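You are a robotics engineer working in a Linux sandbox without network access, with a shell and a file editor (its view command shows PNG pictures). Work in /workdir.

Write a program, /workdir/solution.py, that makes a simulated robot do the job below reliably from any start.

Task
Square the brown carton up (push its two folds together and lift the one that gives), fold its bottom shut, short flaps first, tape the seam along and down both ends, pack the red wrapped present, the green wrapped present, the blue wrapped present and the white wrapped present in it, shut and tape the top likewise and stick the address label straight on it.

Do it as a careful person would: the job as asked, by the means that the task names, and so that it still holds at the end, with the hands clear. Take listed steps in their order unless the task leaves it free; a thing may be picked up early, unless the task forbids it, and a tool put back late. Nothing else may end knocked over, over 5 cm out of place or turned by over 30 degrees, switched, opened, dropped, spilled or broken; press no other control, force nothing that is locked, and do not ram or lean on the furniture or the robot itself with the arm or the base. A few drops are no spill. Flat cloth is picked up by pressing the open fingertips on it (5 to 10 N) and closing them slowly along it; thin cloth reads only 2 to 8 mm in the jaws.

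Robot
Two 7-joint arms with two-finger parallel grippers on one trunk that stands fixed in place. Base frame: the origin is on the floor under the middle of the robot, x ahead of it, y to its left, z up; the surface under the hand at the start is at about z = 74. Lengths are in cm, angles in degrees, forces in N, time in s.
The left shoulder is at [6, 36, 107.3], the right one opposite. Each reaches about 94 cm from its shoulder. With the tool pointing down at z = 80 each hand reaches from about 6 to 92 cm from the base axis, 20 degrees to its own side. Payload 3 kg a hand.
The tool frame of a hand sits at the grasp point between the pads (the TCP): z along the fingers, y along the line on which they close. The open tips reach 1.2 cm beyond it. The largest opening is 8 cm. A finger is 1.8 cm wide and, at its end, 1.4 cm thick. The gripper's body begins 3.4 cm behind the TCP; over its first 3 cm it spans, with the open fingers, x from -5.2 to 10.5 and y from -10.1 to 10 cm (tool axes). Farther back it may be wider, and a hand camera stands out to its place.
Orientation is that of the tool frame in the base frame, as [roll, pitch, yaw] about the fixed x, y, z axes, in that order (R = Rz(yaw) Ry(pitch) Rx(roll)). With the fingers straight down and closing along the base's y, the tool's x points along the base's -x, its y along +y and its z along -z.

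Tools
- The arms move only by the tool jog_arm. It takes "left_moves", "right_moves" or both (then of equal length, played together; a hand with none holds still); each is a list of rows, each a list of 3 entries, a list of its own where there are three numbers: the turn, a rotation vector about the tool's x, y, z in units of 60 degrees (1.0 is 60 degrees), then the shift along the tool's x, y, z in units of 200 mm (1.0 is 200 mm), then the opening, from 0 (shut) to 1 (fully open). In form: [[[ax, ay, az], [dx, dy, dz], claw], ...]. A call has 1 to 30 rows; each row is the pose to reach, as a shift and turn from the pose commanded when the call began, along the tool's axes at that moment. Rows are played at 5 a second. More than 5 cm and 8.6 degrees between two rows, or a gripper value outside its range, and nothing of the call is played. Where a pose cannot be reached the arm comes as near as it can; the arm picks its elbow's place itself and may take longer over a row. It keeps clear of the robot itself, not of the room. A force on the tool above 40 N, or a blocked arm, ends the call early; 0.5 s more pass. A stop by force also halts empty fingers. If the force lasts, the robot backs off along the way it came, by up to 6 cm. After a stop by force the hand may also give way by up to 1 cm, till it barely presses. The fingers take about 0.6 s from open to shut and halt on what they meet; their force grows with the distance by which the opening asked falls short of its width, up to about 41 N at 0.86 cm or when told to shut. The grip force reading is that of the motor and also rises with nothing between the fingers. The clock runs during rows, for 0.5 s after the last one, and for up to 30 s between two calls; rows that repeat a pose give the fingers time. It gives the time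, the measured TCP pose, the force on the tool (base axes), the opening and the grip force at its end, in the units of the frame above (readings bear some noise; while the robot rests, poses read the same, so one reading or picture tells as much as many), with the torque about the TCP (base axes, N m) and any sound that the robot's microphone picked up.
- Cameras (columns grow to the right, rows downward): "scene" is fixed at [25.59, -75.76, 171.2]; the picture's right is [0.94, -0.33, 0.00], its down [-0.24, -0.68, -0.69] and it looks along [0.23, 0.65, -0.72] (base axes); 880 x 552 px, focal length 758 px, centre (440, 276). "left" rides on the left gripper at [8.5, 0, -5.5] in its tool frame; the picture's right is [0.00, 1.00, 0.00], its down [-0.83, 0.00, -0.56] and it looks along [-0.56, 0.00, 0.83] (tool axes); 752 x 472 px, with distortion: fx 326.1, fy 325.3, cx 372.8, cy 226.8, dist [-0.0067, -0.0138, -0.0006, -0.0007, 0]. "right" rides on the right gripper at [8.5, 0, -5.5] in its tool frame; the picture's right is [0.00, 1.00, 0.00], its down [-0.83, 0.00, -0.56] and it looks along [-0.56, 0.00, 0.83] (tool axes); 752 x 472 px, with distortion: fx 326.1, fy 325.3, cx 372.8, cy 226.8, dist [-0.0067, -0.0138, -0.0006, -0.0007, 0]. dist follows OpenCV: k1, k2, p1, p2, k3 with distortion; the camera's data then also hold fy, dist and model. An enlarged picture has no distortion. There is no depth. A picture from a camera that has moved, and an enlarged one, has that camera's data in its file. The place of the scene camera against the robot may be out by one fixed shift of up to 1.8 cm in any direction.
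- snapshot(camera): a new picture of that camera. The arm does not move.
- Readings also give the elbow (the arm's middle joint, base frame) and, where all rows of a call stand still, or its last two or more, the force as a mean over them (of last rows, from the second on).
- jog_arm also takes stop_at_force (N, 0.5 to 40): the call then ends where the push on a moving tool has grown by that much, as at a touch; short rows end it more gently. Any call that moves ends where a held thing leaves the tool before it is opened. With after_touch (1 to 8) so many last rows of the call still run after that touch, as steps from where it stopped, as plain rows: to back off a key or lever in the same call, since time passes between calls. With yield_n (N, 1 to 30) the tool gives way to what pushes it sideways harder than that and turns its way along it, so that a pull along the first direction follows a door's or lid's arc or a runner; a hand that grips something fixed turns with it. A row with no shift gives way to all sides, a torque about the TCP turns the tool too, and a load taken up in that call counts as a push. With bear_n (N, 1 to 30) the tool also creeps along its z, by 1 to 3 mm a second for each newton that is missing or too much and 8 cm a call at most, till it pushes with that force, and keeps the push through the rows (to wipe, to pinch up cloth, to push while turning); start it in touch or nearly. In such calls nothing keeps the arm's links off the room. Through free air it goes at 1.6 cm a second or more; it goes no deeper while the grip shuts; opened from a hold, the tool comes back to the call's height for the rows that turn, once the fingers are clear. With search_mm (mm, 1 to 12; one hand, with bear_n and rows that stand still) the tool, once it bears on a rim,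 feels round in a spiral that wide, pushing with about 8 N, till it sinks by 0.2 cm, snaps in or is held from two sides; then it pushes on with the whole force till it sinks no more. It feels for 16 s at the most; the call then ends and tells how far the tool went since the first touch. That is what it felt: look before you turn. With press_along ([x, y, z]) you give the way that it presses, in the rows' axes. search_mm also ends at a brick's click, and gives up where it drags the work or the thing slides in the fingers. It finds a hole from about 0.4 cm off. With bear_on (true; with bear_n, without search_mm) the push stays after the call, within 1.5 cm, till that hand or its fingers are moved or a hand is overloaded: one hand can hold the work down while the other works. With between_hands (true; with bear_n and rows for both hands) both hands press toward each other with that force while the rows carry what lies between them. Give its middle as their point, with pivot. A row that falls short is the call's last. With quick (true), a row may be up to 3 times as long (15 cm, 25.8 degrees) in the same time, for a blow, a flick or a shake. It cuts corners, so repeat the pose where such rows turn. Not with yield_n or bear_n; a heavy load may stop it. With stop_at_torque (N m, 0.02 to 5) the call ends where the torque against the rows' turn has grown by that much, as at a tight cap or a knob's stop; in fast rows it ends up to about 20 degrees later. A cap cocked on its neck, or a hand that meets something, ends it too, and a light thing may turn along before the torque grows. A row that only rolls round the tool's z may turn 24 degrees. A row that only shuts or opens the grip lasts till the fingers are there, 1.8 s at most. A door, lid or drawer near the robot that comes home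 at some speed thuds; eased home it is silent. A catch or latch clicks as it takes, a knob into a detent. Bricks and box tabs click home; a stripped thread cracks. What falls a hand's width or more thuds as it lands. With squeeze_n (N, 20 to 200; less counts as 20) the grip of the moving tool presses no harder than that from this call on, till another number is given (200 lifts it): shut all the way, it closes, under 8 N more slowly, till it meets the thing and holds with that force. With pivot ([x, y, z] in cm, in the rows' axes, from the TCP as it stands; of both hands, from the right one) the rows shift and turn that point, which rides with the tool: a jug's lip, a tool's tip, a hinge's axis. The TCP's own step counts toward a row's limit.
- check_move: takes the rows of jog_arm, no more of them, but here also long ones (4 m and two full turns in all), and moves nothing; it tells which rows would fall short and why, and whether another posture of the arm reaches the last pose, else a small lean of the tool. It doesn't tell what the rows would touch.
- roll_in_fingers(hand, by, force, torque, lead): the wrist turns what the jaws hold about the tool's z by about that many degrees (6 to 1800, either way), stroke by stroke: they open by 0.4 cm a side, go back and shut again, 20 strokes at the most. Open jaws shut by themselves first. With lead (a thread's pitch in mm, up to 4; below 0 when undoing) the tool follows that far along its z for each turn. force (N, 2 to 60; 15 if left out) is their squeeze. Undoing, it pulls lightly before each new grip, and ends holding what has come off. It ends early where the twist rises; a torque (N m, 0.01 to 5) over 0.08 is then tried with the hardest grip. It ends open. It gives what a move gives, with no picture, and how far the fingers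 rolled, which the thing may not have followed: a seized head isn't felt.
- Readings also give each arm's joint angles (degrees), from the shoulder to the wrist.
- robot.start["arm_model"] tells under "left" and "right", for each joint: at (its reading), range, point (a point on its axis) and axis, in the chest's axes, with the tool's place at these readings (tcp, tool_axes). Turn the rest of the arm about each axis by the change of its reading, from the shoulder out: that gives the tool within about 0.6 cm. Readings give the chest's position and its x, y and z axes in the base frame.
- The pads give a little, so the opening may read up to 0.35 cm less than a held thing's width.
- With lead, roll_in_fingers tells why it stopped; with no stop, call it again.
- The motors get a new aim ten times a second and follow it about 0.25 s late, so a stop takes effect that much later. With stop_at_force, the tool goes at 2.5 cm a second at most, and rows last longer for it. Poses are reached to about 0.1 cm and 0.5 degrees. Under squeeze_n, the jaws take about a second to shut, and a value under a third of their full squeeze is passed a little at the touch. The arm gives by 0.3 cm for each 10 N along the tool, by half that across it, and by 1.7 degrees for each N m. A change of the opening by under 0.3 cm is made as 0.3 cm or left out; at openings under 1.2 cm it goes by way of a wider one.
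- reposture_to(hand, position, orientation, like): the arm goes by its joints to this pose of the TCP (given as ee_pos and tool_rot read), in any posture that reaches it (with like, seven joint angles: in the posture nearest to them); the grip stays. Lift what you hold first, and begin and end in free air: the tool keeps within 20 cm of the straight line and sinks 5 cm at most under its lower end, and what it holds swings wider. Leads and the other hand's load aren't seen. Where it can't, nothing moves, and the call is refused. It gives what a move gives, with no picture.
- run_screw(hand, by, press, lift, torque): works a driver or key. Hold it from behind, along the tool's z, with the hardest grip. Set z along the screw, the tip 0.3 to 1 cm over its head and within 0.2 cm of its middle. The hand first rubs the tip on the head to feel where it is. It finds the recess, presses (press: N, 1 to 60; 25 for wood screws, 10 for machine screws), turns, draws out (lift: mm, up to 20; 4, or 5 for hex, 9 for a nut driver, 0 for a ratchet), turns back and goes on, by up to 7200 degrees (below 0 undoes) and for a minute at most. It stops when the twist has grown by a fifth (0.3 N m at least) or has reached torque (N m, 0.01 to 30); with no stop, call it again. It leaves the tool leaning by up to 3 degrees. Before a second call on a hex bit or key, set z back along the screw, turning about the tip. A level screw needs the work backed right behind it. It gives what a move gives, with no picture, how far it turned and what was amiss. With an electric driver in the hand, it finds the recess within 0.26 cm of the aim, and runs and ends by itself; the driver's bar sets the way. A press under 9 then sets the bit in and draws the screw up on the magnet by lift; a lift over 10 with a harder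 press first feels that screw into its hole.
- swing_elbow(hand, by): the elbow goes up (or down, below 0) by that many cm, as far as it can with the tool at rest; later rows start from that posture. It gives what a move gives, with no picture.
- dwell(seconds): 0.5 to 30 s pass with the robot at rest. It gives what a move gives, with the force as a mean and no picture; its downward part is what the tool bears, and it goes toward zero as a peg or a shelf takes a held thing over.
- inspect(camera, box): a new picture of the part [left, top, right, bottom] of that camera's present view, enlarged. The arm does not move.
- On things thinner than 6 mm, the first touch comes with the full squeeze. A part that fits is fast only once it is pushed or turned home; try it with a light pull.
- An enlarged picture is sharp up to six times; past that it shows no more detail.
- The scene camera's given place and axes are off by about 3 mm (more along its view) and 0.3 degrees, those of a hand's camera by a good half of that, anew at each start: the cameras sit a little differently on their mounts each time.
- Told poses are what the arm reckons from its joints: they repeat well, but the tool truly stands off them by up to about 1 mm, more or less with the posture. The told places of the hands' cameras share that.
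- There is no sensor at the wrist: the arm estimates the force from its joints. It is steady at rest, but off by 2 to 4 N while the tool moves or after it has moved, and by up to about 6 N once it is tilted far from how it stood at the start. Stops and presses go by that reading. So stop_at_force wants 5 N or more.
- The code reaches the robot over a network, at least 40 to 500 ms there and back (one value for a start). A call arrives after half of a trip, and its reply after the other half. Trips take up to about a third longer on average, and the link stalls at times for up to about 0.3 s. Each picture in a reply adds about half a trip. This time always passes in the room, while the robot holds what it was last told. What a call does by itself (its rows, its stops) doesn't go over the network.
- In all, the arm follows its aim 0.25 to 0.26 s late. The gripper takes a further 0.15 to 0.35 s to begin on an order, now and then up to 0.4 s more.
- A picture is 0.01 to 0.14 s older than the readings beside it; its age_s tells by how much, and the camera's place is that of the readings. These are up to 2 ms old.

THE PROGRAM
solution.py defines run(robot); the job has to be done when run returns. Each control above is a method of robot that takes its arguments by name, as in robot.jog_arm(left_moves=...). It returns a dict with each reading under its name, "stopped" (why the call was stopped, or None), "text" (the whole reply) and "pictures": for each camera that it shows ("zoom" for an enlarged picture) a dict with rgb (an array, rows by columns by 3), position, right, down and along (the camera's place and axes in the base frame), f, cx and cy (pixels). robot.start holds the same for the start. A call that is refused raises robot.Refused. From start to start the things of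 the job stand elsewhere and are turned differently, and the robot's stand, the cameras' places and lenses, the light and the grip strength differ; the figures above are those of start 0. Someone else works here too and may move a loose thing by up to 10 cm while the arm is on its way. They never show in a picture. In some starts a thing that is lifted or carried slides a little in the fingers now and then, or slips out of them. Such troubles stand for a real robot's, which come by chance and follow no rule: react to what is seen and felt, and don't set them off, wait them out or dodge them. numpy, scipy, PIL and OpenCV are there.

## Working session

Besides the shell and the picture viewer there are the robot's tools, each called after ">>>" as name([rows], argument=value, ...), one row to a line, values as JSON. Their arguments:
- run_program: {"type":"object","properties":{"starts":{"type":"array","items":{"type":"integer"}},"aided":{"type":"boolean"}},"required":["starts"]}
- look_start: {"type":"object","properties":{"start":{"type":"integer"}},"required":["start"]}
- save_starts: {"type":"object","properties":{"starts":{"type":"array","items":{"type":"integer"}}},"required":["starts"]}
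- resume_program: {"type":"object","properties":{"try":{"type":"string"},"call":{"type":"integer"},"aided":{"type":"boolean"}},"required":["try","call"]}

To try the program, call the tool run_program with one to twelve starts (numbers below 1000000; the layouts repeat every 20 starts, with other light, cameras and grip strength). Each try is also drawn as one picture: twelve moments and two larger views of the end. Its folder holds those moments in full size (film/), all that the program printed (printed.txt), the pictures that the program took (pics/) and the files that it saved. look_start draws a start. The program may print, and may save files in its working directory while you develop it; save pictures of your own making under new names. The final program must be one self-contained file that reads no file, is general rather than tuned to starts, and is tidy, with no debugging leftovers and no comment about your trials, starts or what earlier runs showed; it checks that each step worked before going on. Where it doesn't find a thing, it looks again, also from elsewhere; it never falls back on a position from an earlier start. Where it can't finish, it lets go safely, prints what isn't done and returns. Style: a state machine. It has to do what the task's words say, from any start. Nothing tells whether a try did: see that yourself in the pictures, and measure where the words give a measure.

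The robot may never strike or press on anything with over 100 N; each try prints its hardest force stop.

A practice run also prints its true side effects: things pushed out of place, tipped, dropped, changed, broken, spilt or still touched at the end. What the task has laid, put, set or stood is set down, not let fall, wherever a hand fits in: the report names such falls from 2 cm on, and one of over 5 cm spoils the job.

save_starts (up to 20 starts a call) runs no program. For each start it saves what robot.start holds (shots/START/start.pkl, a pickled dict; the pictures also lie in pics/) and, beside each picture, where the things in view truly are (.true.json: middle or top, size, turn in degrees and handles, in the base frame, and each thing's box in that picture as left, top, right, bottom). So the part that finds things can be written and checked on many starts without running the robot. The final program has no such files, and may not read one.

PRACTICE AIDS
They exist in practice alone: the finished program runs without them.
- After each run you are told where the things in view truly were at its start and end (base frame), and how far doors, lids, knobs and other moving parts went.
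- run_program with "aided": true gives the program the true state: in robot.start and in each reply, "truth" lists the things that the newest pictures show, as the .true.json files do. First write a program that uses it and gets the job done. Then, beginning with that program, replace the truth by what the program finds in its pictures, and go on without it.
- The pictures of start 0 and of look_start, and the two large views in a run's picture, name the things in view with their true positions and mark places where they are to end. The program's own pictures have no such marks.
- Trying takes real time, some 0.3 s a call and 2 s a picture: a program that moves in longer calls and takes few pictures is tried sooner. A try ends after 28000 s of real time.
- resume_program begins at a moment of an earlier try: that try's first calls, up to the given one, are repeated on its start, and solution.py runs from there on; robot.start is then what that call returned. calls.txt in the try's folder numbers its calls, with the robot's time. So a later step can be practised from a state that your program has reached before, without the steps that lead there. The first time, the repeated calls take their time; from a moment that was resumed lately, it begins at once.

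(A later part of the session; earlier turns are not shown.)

View /workdir/runs/089_start352/film.png

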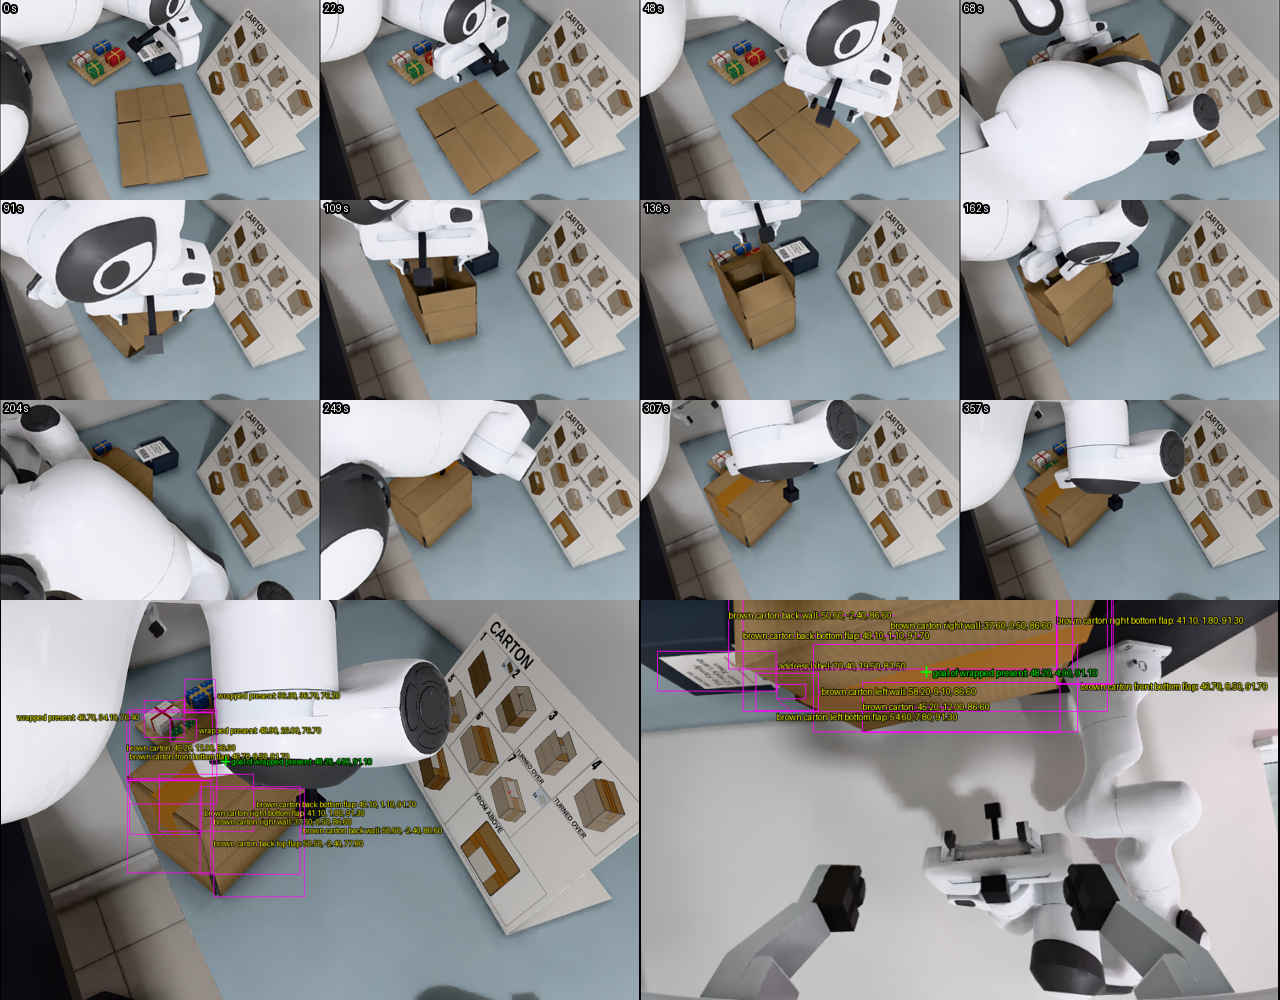

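```bash
cd /workdir; ls runs | tail -15; wc -l src/*.py; cat src/p5_poses.py src/p6_scene.py
```

```text
086_start330
087_start341
088_start341
089_start342
089_start343
089_start344
089_start345
089_start346
089_start347
089_start348
089_start349
089_start350
089_start351
089_start352
089_start353
   133 src/p1_geom.py
   166 src/p2_vision.py
   285 src/p3_things.py
   132 src/p4_carton.py
   227 src/p5_poses.py
   162 src/p6_scene.py
   152 src/p7_arms.py
   910 src/p8_job.py
  2167 total


# ---------------------------------------------------------------- hand poses

TIP = vec(0, 0, 1.2)
TIP_EDGE = vec(0.9, 0, 1.2)
CAMERA = Pose([8.5, 0, -5.5], np.column_stack([(0, 1, 0), (-0.8268, 0, -0.5625), (-0.5625, 0, 0.8268)]))
WRIST = vec(0, 0, -21)
SIGN = {LEFT: 1, RIGHT: -1}
SHOULDER = {LEFT: vec(6, 36, 107.3), RIGHT: vec(6, -36, 107.3)}
EASY_REACH = (36, 73)


def tool(point, R, opening=None, offset=TIP):
    """The hand pose that puts its fingertips (or another point of it) there."""
    return Pose(np.asarray(point, float) - R @ offset, R, opening)


def facing(pose):
    """The yaw of a hand that points about down."""
    return bearing(-pose.R[:, 0])


def leaning(yaw, lean):
    """Like down(yaw), with the hand leaning away from its camera."""
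    return down(yaw) @ rot(Y, lean)


def aim_camera(position, target, up):
    along = unit(np.subtract(target, position))
    downward = unit(along * (up @ along) - up)
    return Pose(position, np.column_stack([np.cross(downward, along), downward, along])) @ CAMERA.inv()


def within_reach(hand, pose, reach=EASY_REACH):
    """The pose, shifted on the level if it is too far from the shoulder or too near to it."""
    offset = pose @ WRIST - SHOULDER[hand]
    distance = np.hypot(*offset[:2])
    wanted = np.clip(distance, *np.sqrt(np.maximum(np.square(reach) - offset[2] ** 2, 0)))
    return pose.moved(vec(*offset[:2], 0) * (wanted / distance - 1))


def aloft(pose):
    """The left hand at carrying height above this pose, but not so near its shoulder that the elbow swings back."""
    return within_reach(LEFT, pose.at_height(TABLE + 25), (43, np.inf))


def left_wrist_bend(pose):
    """Seen from above, how far the fingers point to the right of the left arm's line; near 0 the wrist locks."""
    return wrap(bearing(pose @ WRIST - SHOULDER[LEFT]) - bearing(pose.R[:, 2]))


def overlook(sign, centre, z, yaw=65):
    """Fingers down beside the centre, on the left (+1) or right, the camera looking across it."""
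    return Pose([*(centre[:2] - 13 * heading(-sign * yaw)[:2]), z], down(-sign * yaw), 8)


# In the flat carton's frame; sign +1 is the fold beside the short panel, the one that gives.

FLAT_HALF, FLAT_CREASE = 18.5, vec(3.5, 0, 0.35)
FOLD_CONTACT = vec(-0.9, 0, 0.5)


def beside_fold(sign, gap, z=1.4):
    return Pose([-sign * (FLAT_HALF + 0.9 + gap), 0, z], down(90 - 90 * sign), 4)


def fold_lifted(angle, preload):
    return beside_fold(1, -preload).moved(22 * vec(1 - cos(angle), 0, sin(angle)))


def folds_opened(sign, corner, roll, tilt):
    """At a fold while the tube, opened to this corner angle, rolls on its lower crease."""
    if sign > 0:
        point = vec(-22 * cos(corner - roll) - 0.5, 0, 22 * sin(corner - roll))
        lean = rot(X, -0.25 * tilt) @ rot(Y, -0.83 * tilt)  # askew, or the left wrist would come straight
    else:
        point, lean = vec(15 * cos(roll) + 0.1, 0, 15 * sin(roll) + 0.5), rot(Y, tilt)
    return tool(FLAT_CREASE + point, lean @ down(90 - 90 * sign), 4, FOLD_CONTACT)


def behind_tall_tube(corner, gap):
    """In a frame under the tube on its short wall, x the way it leans: high on the wall that faces away from that."""
    point = vec(18 * cos(corner) - HALF_WIDTH - SKIN - gap, 0, 18 * sin(corner))
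    return tool(point, rot(Y, -35) @ down(0), 4, FOLD_CONTACT)


def at_lying_flap(out, rise, pitch=62, opening=5):
    """In a frame on the crease of the lying tube's upper bottom flap, x into the tube."""
    return Pose([-out, 0, rise], rot(Y, -pitch) @ down(-90), opening)


# In the standing carton's frame.

def against_flap(angle, radius, tilt, half_width, face):
    """(inward, up) from the crease of a fingertip that touches a flap's outer (+1) or inner (-1) face."""
    normal, corner = vec(cos(angle), -sin(angle)), half_width * vec(cos(tilt), sin(tilt))
    on_flap = radius * vec(sin(angle), cos(angle)) - (face + 1) * SKIN * normal
    return on_flap - face * corner * np.clip(3 * normal @ corner, -1, 1)


def at_short(end, y, inward, z):
    """Shut fingers over a short flap."""
    return tool([end * (11 - inward), y, z], rot(Y, 35 * end) @ down(-90), 0)


def push_short(end, y, angle):
    return at_short(end, y, *against_flap(angle, np.interp(angle, (90, 128), (4.5, 4)), 35, 1.4, 1))


def at_long(side, inward, z, tilt):
    return tool([0, side * (7.5 - inward), z + LONG_CREASE], rot(X, -side * tilt) @ down(-90 * side), 0)


def push_long_in(side, angle):
    radius, tilt = np.interp(angle, (-20, 0, 50, 90), (7, 6.5, 6.5, 5)), np.interp(angle, (30, 90), (35, 50))
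    return at_long(side, *against_flap(angle, radius, tilt, 0.9, 1), tilt)


def push_long_out(side, angle):
    return at_long(side, *against_flap(angle, 6, 10, 0.9, -1), 10)


def on_long_flap(angle, radius):
    """(distance from the seam, height) of a point on a long flap's outer face."""
    return (HALF_WIDTH - radius * sin(angle) + SKIN * cos(angle),
            LONG_CREASE + radius * cos(angle) + SKIN * sin(angle))


def pinch_right_flap(angle):
    return Pose([0, -HALF_WIDTH + 5.5 * sin(angle), 5.9], down(0), 4)


def press_short_flaps(x, z, lean):
    """One finger on each short flap, close to the left long flap."""
    return tool([x, 4.4 + z * sin(lean), z], rot(X, -lean) @ down(-90), 8)


def on_long_edge(side, angle, rise=-0.5, tilt=None):
    """Shut fingertips on a long flap's free edge: pushing its face instead would tip the carton over."""
    tilt = tilt or np.interp(angle, (0, 40, 66, 90), (20, 35, 45, 55))
    tilt = min(tilt, 38) if side > 0 else tilt  # more would bend the left wrist to its stop
    (y, z), slope = on_long_flap(angle, FLAP - 0.9), max(tilt, 90 - angle)
    return tool([-3.3 * side, side * (y - 0.9 * cos(slope)), z + 0.9 * sin(slope) + rise],
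                rot(X, -side * tilt) @ down(-90 * side), 0)


def on_long_flaps(angle, rise=0):
    """At the near end, one finger on each long flap."""
    y, z = on_long_flap(angle, 5.3)
    return tool([-7, 0, z + rise], rot(Y, -15) @ down(0), min(2 * y, 8), TIP_EDGE)


def hold_beside_tape(rise):
    return tool([5, 4.5, LID + rise], rot(X, -25) @ down(-90), 5, TIP_EDGE)


GUN_GRIP = Pose([-4.1, -1.77, 0], leaning(0, 8), 0)
GUN_BESIDE_WALL = -(HALF_WIDTH + SKIN + 4)


def gun_raised(share):
    """In the frame in which the gun lies: raised about its nose and rolled, so that it does not sag in the jaws."""
    R, nose = rot(Y, 20 * share) @ rot(X, 55 * share), GUN_ROLLER - 2.9 * Z
    return tool(nose + np.hypot(*R[:2, 2]) * Z, R, offset=nose)


def gun_way(first, last):
    """The gun's frames from one to the other, with its roller on a straight line."""
    roller = Pose(GUN_ROLLER)
    return [(first @ roller).toward(last @ roller, share) @ roller.inv() for share in np.linspace(0, 1, 7)]


def gun_on_lid(x, rise, tilt, y=0):
    """The gun's frame with its roller's axis at x on the seam, the handle tilted toward -x."""
    return tool([x, y, LID + rise], rot(Y, -tilt) @ np.column_stack([-Z, X, -Y]), offset=GUN_ROLLER)


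def on_gun_roll(gun, yaw, lean, swing):
    """Shut fingertips on top of the roll of a gun that lies flat, leans or stands on its rim.

    The hand leans toward its shoulder, or in a direction swung so far from that."""
    top = min(2.6 / max(abs(gun.R[2, 2]), 0.1), 5.4 / max(np.hypot(*gun.R[:2, 2]), 0.1))
    hub = gun @ (GUN_HUB.mean(0) * (1, 1, 0))
    return tool(hub + top * Z, rot(heading(bearing(hub - SHOULDER[RIGHT]) + swing - 90), lean) @ down(yaw), 0)


def on_standing_gun(gun, tip=0, slide=0, back=0):
    """Across the roll of a gun that stands on its edge; tipped by a positive angle, its hub turns upward."""
    side = np.sign(gun.R[2, 1])
    pinch = min((gun @ tool([3.6, 0.87 + 4 * side, 0], rot(X, -90 * side) @ down(twist), 8, back * Z)
                 for twist in (0, 180)), key=lambda pose: abs(wrap(facing(pose) - 40)))
    foot = level(*gun.p[:2], gun.yaw) @ Pose(2.7 * side * np.sign(tip) * Y)
    return foot @ Pose(-side * slide * Y, rot(X, -side * tip)) @ foot.inv() @ pinch


def on_gun_tail(lean, twist, back=0):
    """In the gun's frame: at the end of its handle, where the gun can swing between the pads."""
    return tool([-13.2, -1.77, 0], leaning(0, lean) @ rot(Z, twist), 6, (0.4 + back) * Z)


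def lay_by_tail(slope, lean, twist):
    """In the frame in which the gun is to lie: its nose is on the table and its handle this far from upright."""
    rise = 29.6 * cos(slope) + 3.1 * sin(slope) - 2.9
    return Pose([15.4 - 28.6 * sin(slope), -1.77, rise], leaning(0, lean) @ rot(Z, twist), 0)


FLIP_GRIP_Z, FLIP_Z, FLIP_END_Z = TABLE + 11.2, TABLE + 18.5, TABLE + 6.7


def squeeze_wall(side, z, turn, gap, yaw=0):
    """Open fingertips on a long wall of a carton turned about its cross axis; z counts from the frame."""
    tilt, carton = 15 * cos(turn), Pose([0, 0, z], rot(Z, yaw) @ rot(Y, turn))
    point = [0, side * (HALF_WIDTH + SKIN + gap + 0.9 * abs(sin(tilt))), 0]
    return carton @ tool(point, rot(X, -side * (90 - tilt)) @ down(-90 * side), 8)


def tip_label(skew, angle):
    """Holding the label's near end while the rest, standing on its far end, is tipped to this angle."""
    bend = [5.2 - 7.6 * cos(angle), 3.6, LID + 7.6 * sin(angle)]
    held = tool(bend, rot(Y, np.interp(angle, (0, 57), (-20, skew / 5 - 50))) @ down(-90), 0, TIP + 2.4 * Z)
    return held @ tool(TIP, rot(Y, skew), 0)


def under_label(skew, inward, rise, opening):
    """In the label's frame, with the lower finger's tip this far past its free end, the hand skewed to the left."""
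    return tool([LABEL[0, 0] + inward, 0, rise], rot(Y, -50) @ leaning(-90, skew), opening, TIP - opening / 2 * Y)


# ---------------------------------------------------------------- room to work in

WALL = box((0, 120), (0, 50), (0, 100))
LEAFLET = box((0, 15), (-21, 21), (0, 28.2))


def cloud(solids):
    """Points about 1.5 cm apart on the lines between each solid's corners, as far as they are low enough to hit."""
    points = []
    for solid in solids:
        first, second = np.triu_indices(len(solid))
        shares = np.linspace(0, 1, 7)[:, None, None]
        points.append((solid[first] * shares + solid[second] * (1 - shares)).reshape(-1, 3))
    points = np.concatenate(points)
    rim = np.concatenate(solids)
    points = np.vstack([rim, points[np.unique(np.floor(points / 2.5), axis=0, return_index=True)[1]]])
    return points[points[:, 2] < TABLE + 30]


def clearances(points, things):
    """Distance of the points from each (frame, solid), below 0 inside it."""
    distances = []
    for frame, solid in things:
        local = frame.inv() @ points
        beyond = np.maximum(solid.min(0) - local, local - solid.max(0))
        if solid is GUN_ROLL:
            beyond = np.c_[np.hypot(*(local - solid.mean(0))[:, :2].T) - 5.4, beyond[:, 2]]
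        distances.append((np.linalg.norm(np.maximum(beyond, 0), axis=1) + np.minimum(beyond.max(1), 0)).min())
    return np.array(distances)


def room_beside(carton, grasp):
    """How far a hand that comes down to this pose stays from the carton."""
    return clearances(cloud(hand_at(grasp) + hand_at(grasp.up(4))), carton.parts()).min()


def arm_strain(pose):
    """Small while the left wrist is well within its range and away from its shoulder."""
    turn, reach = wrap(facing(pose) + 55), np.linalg.norm(pose @ WRIST - SHOULDER[LEFT])
    return (turn / 130) ** 8 + abs(turn) / 1000 + max(35 - reach, 0) / 25


class Scene:
    """Where the things around the carton are."""

    def __init__(self):
        self.edge = self.right_end = self.left_end = None
        self.leaflet = self.gun = self.gun_home = self.label = self.feeder = self.board = None
        self.presents = {}

    def small_things(self):
        things = [(self.feeder, FEEDER), (self.label, UNDER_LABEL), (self.board, BOARD)]
        things += [(self.gun, part) for part in (GUN_HANDLE, GUN_ROLL, GUN_NOSE)]
        things += [(present.frame, present_solid(present.size)) for present in self.presents.values() if present]
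        return [(frame, solid) for frame, solid in things if frame is not None]

    def before_table(self):
        """Strips that cover what shows between the robot and the table."""
        return [box((self.edge - 40, self.edge), (y, y + 10), (TABLE,)) for y in range(-80, 80, 10)]

    def obstacles(self):
        things = self.small_things() + [(level(0, self.left_end, 0), WALL)]
        if self.leaflet:
            things.append((self.leaflet @ Pose([0, 0, 0], rot(Y, LEAFLET_LEAN)), LEAFLET))
        return things

    def crowding(self, points, carton=None, room=2.5):
        things = self.obstacles() + (carton.parts() if carton else [])
        return np.sum(np.maximum(room - clearances(points, things), 0) ** 2)

    def best_place(self, poses, solids, yaws, wish, lacks=lambda frame: ()):
        """(x, y, yaw) of a level frame in which these (hand, pose) pairs and solids have room and easy reach."""
        points = cloud(solids + [solid for _, pose in poses for solid in hand_at(pose)])
        wrists = np.array([pose @ WRIST for _, pose in poses])
        shoulders = np.array([SHOULDER[hand] for hand, _ in poses])

        def comfort(p):
            frame = level(*p, 0)
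            reach = np.linalg.norm(frame @ wrists - shoulders, axis=1)
            from_other = np.hypot(*(frame @ wrists - shoulders * (1, -1, 1))[:, :2].T)
            excess = vec((EASY_REACH[0] - reach.min()) / 5, 30 - reach.min(), (reach.max() - EASY_REACH[1]) / 3,
                         26 - from_other.min(), self.edge + 15 - p[0], yaws[0] - p[2], p[2] - yaws[1], *lacks(frame))
            detour = np.sum(((p - wish) / (30, 30, 60)) ** 2)
            return -self.crowding(frame @ points) - np.sum(np.maximum(excess, 0) ** 2) - detour
        starts = [start for yaw in np.linspace(*yaws, 4) for start in sorted(
            box(self.edge + np.arange(15, 30, 4), wish[1] + np.arange(-16, 17, 4), (yaw,)), key=comfort)[-2:]]
        return max((climb(comfort, start, (2, 2, 4), 3) for start in starts), key=lambda result: result[1])[0]

    def place_for_squaring(self, flat):
        table = level(0, 0, 0)
        poses = [(hand, table @ beside_fold(sign, 1)) for hand, sign in SIGN.items()]
        poses.append((LEFT, level(-1, -5, 90, TABLE + 14) @ at_lying_flap(12, 0)))
        return level(*self.best_place(poses, [table @ FLAT], (-95, -72), vec(*flat.p[:2], -85)))

    def risk(self, poses, carton):
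        """Under 1 if the right arm has room and reach for these poses."""
        solids, excess = [], []
        for pose in poses:
            wrist, hand = pose @ WRIST, hand_at(pose)
            reach, elbow = np.linalg.norm(wrist - SHOULDER[RIGHT]), (wrist + SHOULDER[RIGHT]) / 2 + 6 * Z
            solids += hand + [np.vstack([end + 5 * CORNERS for end in (wrist, elbow)])]
            excess += [3 * (TABLE + 0.3 - np.concatenate(hand)[:, 2].min()), (33 - reach) / 2, reach - 76,
                       (abs(wrap(facing(pose) - 40)) - 130) / 5, 20 * (0.6 + pose.R[2, 2])]
        return self.crowding(cloud(solids), carton, 1.2) + np.sum(np.maximum(excess, 0) ** 2)

    def safest(self, options, poses_of, carton):
        """The option with the most upright hand among those that are safe, None if there is none."""
        options = sorted(options, key=lambda option: poses_of(*option)[0].R[2, 2])
        return next((option for option in options if self.risk(poses_of(*option), carton) < 1), None)

    def pull_for(self, gun, carton):
        """How to shift a fallen gun: out from behind the carton, or toward its place."""
        away = -carton.frame.R[:, 1]
        beside = min((np.concatenate(gun_solids(gun)) - carton.frame.p) @ away)
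        if beside < 10:
            return away * (14 - beside)
        way = (self.gun_home.p - gun.p) * (1, 1, 0)
        way += away * max(18 - beside - way @ away, 0)
        return way * min(1, 15 / np.linalg.norm(way))

    def place_on_board(self, yaw, grip, size, carton):
        """The frame with the most room for a present that the left hand holds at this pose within it."""
        def cost(place):
            solids = hand_at(place @ grip) + [place @ present_solid(size)]
            return self.crowding(cloud(solids), carton, 3) + arm_strain(place @ grip)
        return min((level(*(self.board @ point)[:2], yaw + turn, TABLE + BOARD[-1, 2])
                    for point in box((-5.5, 0, 5.5), (-4.5, 0, 4.5), (0,)) for turn in (0, -45, 45)), key=cost)

    def way_to_slide(self, flat, goal):
        """Frames of the flat carton on a way that bends round what it would meet."""
        outline = cloud([FLAT])

        def way(bend):
            return [flat.toward(goal, share).moved(vec(*bend, 0) * sin(180 * share))
                    for share in np.linspace(0, 1, 13)[1:]]
        bend, _ = climb(lambda b: -sum(self.crowding(frame @ outline) for frame in way(b)) - b @ b / 4,
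                        (0, 0), (2, 2), 2)
        return way(bend)

    def place_for_taping(self, z, wish):
        """For the bottom, with the carton on its flaps, there must also be room to turn it over."""
        frame = level(0, 0, 0, z)
        guns = frame @ [gun_on_lid(*station) for station in (
            (14, -6, 0, GUN_BESIDE_WALL), (14, -6, 0), (12.4, 2.8, 0), (-13.2, -1.8, 66), (-13.2, 1.2, 55),
            (-12, -5, 66), (-15, -5, 30), (-15, -4, 10, GUN_BESIDE_WALL))]
        poses = [(RIGHT, gun @ GUN_GRIP) for gun in guns]
        solids = [solid for gun in guns for solid in gun_solids(gun)] + [drum(0, 0, 14, (TABLE, TABLE + 8))]
        if z == ON_FLAPS:
            poses += [(hand, squeeze_wall(sign, height, turn, 1.5)) for hand, sign in SIGN.items()
                      for height, turn in ((FLIP_GRIP_Z, 0), (FLIP_END_Z, 180))]
            solids.append(box((-11, 11), (-15.5, 15.5), (TABLE + 6, TABLE + 10)))

        to_gun = unit((self.gun_home @ GUN_GRIP @ WRIST - SHOULDER[RIGHT]) * (1, 1, 0))

        def lacks(place):
            """Room for the gun's handle beside the right shoulder, and for the right arm beside the left wrist."""
            handle, wrist = place @ guns[3] @ GUN_TAIL, place @ frame @ on_long_flaps(90) @ WRIST
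            return (2 * ((12.5 if z == ON_FLAPS else 9.5) - np.hypot(*(handle - SHOULDER[RIGHT])[:2])),
                    20 - np.cross(to_gun, wrist - SHOULDER[RIGHT])[2])
        return level(*self.best_place(poses, solids, (0, 21 if z == ON_FLAPS else 28), vec(*wish[:2], 15), lacks), z)
```

```bash
cd /workdir; cat src/p7_arms.py
```

```text
# ---------------------------------------------------------------- the robot

class Trouble(Exception):
    """A step did not work."""


class Slip(Trouble):
    """What a hand carried has left it."""


class Arms:
    """Moves the hands through poses in the base frame and keeps their readings."""

    def __init__(self, robot):
        self.robot, self.sounds, self.table_colour, self.wall = robot, [], {}, np.inf
        self.read(robot.start)
        self.aim, self.trail, self.stopped = dict(self.pose), [], set()

    def read(self, reply):
        self.sounds += str(reply.get('heard') or '').replace(',', ' ').split()
        if 'left_ee_pos' in reply:
            self.pose = {hand: Pose(reply[f'{hand}_ee_pos'],
                                    Rotation.from_euler('xyz', reply[f'{hand}_tool_rot'], degrees=True).as_matrix(),
                                    reply[f'{hand}_opening']) for hand in HANDS}
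            self.force = {hand: np.array(reply[f'{hand}_force']) for hand in HANDS}
            self.squeeze = {hand: reply[f'{hand}_grasp_force'] for hand in HANDS}
            self.joints = {hand: np.array(reply[f'{hand}_joint angles']) for hand in HANDS}
            self.elbow = np.array(reply['left_elbow'])

    def call(self, tool_name, **arguments):
        try:
            reply = getattr(self.robot, tool_name)(**arguments)
        except self.robot.Refused as refusal:
            raise Trouble(f'{tool_name} was refused: {refusal}')
        self.read(reply)
        return reply

    def rows(self, paths, step, turn):
        """The hands' paths in step with each other, cut into rows of at most step cm and turn degrees."""
        rows = [dict(self.aim)]
        for index in range(max(map(len, paths.values()))):
            start = rows[-1]
            goal = {**start, **{hand: path[min(index, len(path) - 1)] for hand, path in paths.items()}}
            count = int(np.ceil(max(max(np.divide(start[hand].gap(goal[hand]), (step, turn))) for hand in paths)
                                - 1e-6)) or 1
            rows += [{hand: start[hand].toward(goal[hand], share) for hand in HANDS}
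                     for share in np.arange(1, count + 1) / count]
        return rows[1:]

    def move(self, left=None, right=None, step=3.5, turn=8, **options):
        """Go through these poses; True if stop_at_force ended the move at a touch."""
        paths = {hand: path if isinstance(path, list) else [path]
                 for hand, path in zip(HANDS, (left, right)) if path is not None}
        rows = self.rows(paths, step, turn)
        for part in np.array_split(rows, -(-len(rows) // 30)):
            moves = {f'{hand}_moves': [self.jog_row(hand, row[hand]) for row in part] for hand in paths}
            reply = self.call('jog_arm', **moves, **options)
            problem = reply['stopped'] or next((key for key in reply if 'out of reach' in key), None)
            passed = [self.aim, *part]
            if not problem:
                self.trail += passed[:-1]
                self.aim = dict(part[-1])
                continue
            nearest = np.argmin([sum(row[hand].gap(self.pose[hand])[0] for hand in paths) for row in passed])
            self.trail += passed[:nearest]
            self.stopped.update(HANDS)
            self.aim = {hand: self.pose[hand].jaws(passed[nearest][hand].opening) for hand in HANDS}
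            if 'as much as was asked' in problem:
                return True
            raise (Slip if 'left the tool' in problem else Trouble)(problem.split(';')[0])
        return False

    def jog_row(self, hand, pose):
        change = self.aim[hand].inv() @ pose
        return [(rotvec(change.R) / 60).tolist(), (change.p / 20).tolist(), float(np.clip(pose.opening / 8, 0, 1))]

    def move_both(self, frame, pose_of, stations, **options):
        """Mirrored moves: pose_of(sign, *station) in the frame, for each station in turn."""
        return self.move(**{hand: [frame @ pose_of(sign, *np.atleast_1d(station)) for station in stations]
                            for hand, sign in SIGN.items()}, **options)

    def travel(self, above, **goals):
        """Up to this height, across, and down to the goals in free air, where an aim lost in a stop is set right.

        The nearer the left elbow is to the wall, the shorter the stretches after which it may be lifted off it."""
        rows = self.rows({hand: [self.aim[hand].at_least(above), goal.at_least(above), goal]
                          for hand, goal in goals.items()}, 3.5, 8)
        while rows:
            room = self.wall - self.elbow[1] if LEFT in goals else np.inf
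            if room < 15:
                self.call('swing_elbow', hand=LEFT, by=8)
            count = int(np.clip((room - 12) / 1.6, 2, 30))
            self.move(**{hand: [row[hand] for row in rows[:count]] for hand in goals})
            del rows[:count]
        for hand in self.stopped & set(goals):
            self.aim[hand] = self.pose[hand].jaws(goals[hand].opening)
        self.stopped -= set(goals)

    @contextmanager
    def carrying(self):
        """Should a move fail in here, what the hands still hold is taken back the way it came."""
        self.trail = []
        try:
            yield
        except Trouble as trouble:
            if self.trail and not isinstance(trouble, Slip):
                self.move(**{hand: [row[hand] for row in self.trail[::-1]] for hand in HANDS}, stop_at_force=25)
            raise

    def withdraw(self, hand, height):
        """Open the fingers if they hold something, feel back along them and rise to this height."""
        aim, width = self.aim[hand], self.pose[hand].opening
        if aim.p[2] < height - 1:
            if aim.opening < width - 0.1:
                self.grip(hand, width + 1.5)
            self.move(**{hand: self.aim[hand].moved(-6 * aim.R[:, 2])}, stop_at_force=15)
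            self.move(**{hand: self.aim[hand].at_least(height)}, step=1.5)

    def grip(self, hand, opening, **options):
        """The opening that the fingers come to."""
        self.move(**{hand: self.aim[hand].jaws(opening)}, **options)
        return self.pose[hand].opening

    def reposture(self, hand, like):
        aim = self.aim[hand]
        self.call('reposture_to', hand=hand, position=aim.p.tolist(), like=[float(angle) for angle in like],
                  orientation=Rotation.from_matrix(aim.R).as_euler('xyz', degrees=True).tolist())

    def unwind(self):
        """With the fingers down in free air: bring arms that have wound themselves up back to elbow up."""
        for hand, sign in SIGN.items():
            third = 10 + 10 * sign
            if abs(self.joints[hand][2] - third) > 25 or abs(self.joints[hand][4]) > 60:
                self.reposture(hand, (0, 10, third, 115, 0, 55, sign * facing(self.aim[hand]) + 20))

    def turn_right_shoulder(self):
        """In free air: turn the shoulder's housing away from where the tape gun's handle will pass."""
        for _ in range(3):
            excess = self.joints[RIGHT][2] + 26
            if excess > 10:
                self.reposture(RIGHT, self.joints[RIGHT] + excess * vec(1, 0, -1, 0, 0, 0, 0))

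    def look(self, hand, hidden=()):
        other = LEFT if hand == RIGHT else RIGHT
        picture = self.call('snapshot', camera=hand)['pictures'][hand]
        view = View(picture, hand_at(self.pose[hand])[:3] + hand_at(self.pose[other]) + list(hidden))
        if hand not in self.table_colour:
            self.table_colour[hand] = view.table_colour()
        view.balance(self.table_colour[hand])
        return view
```

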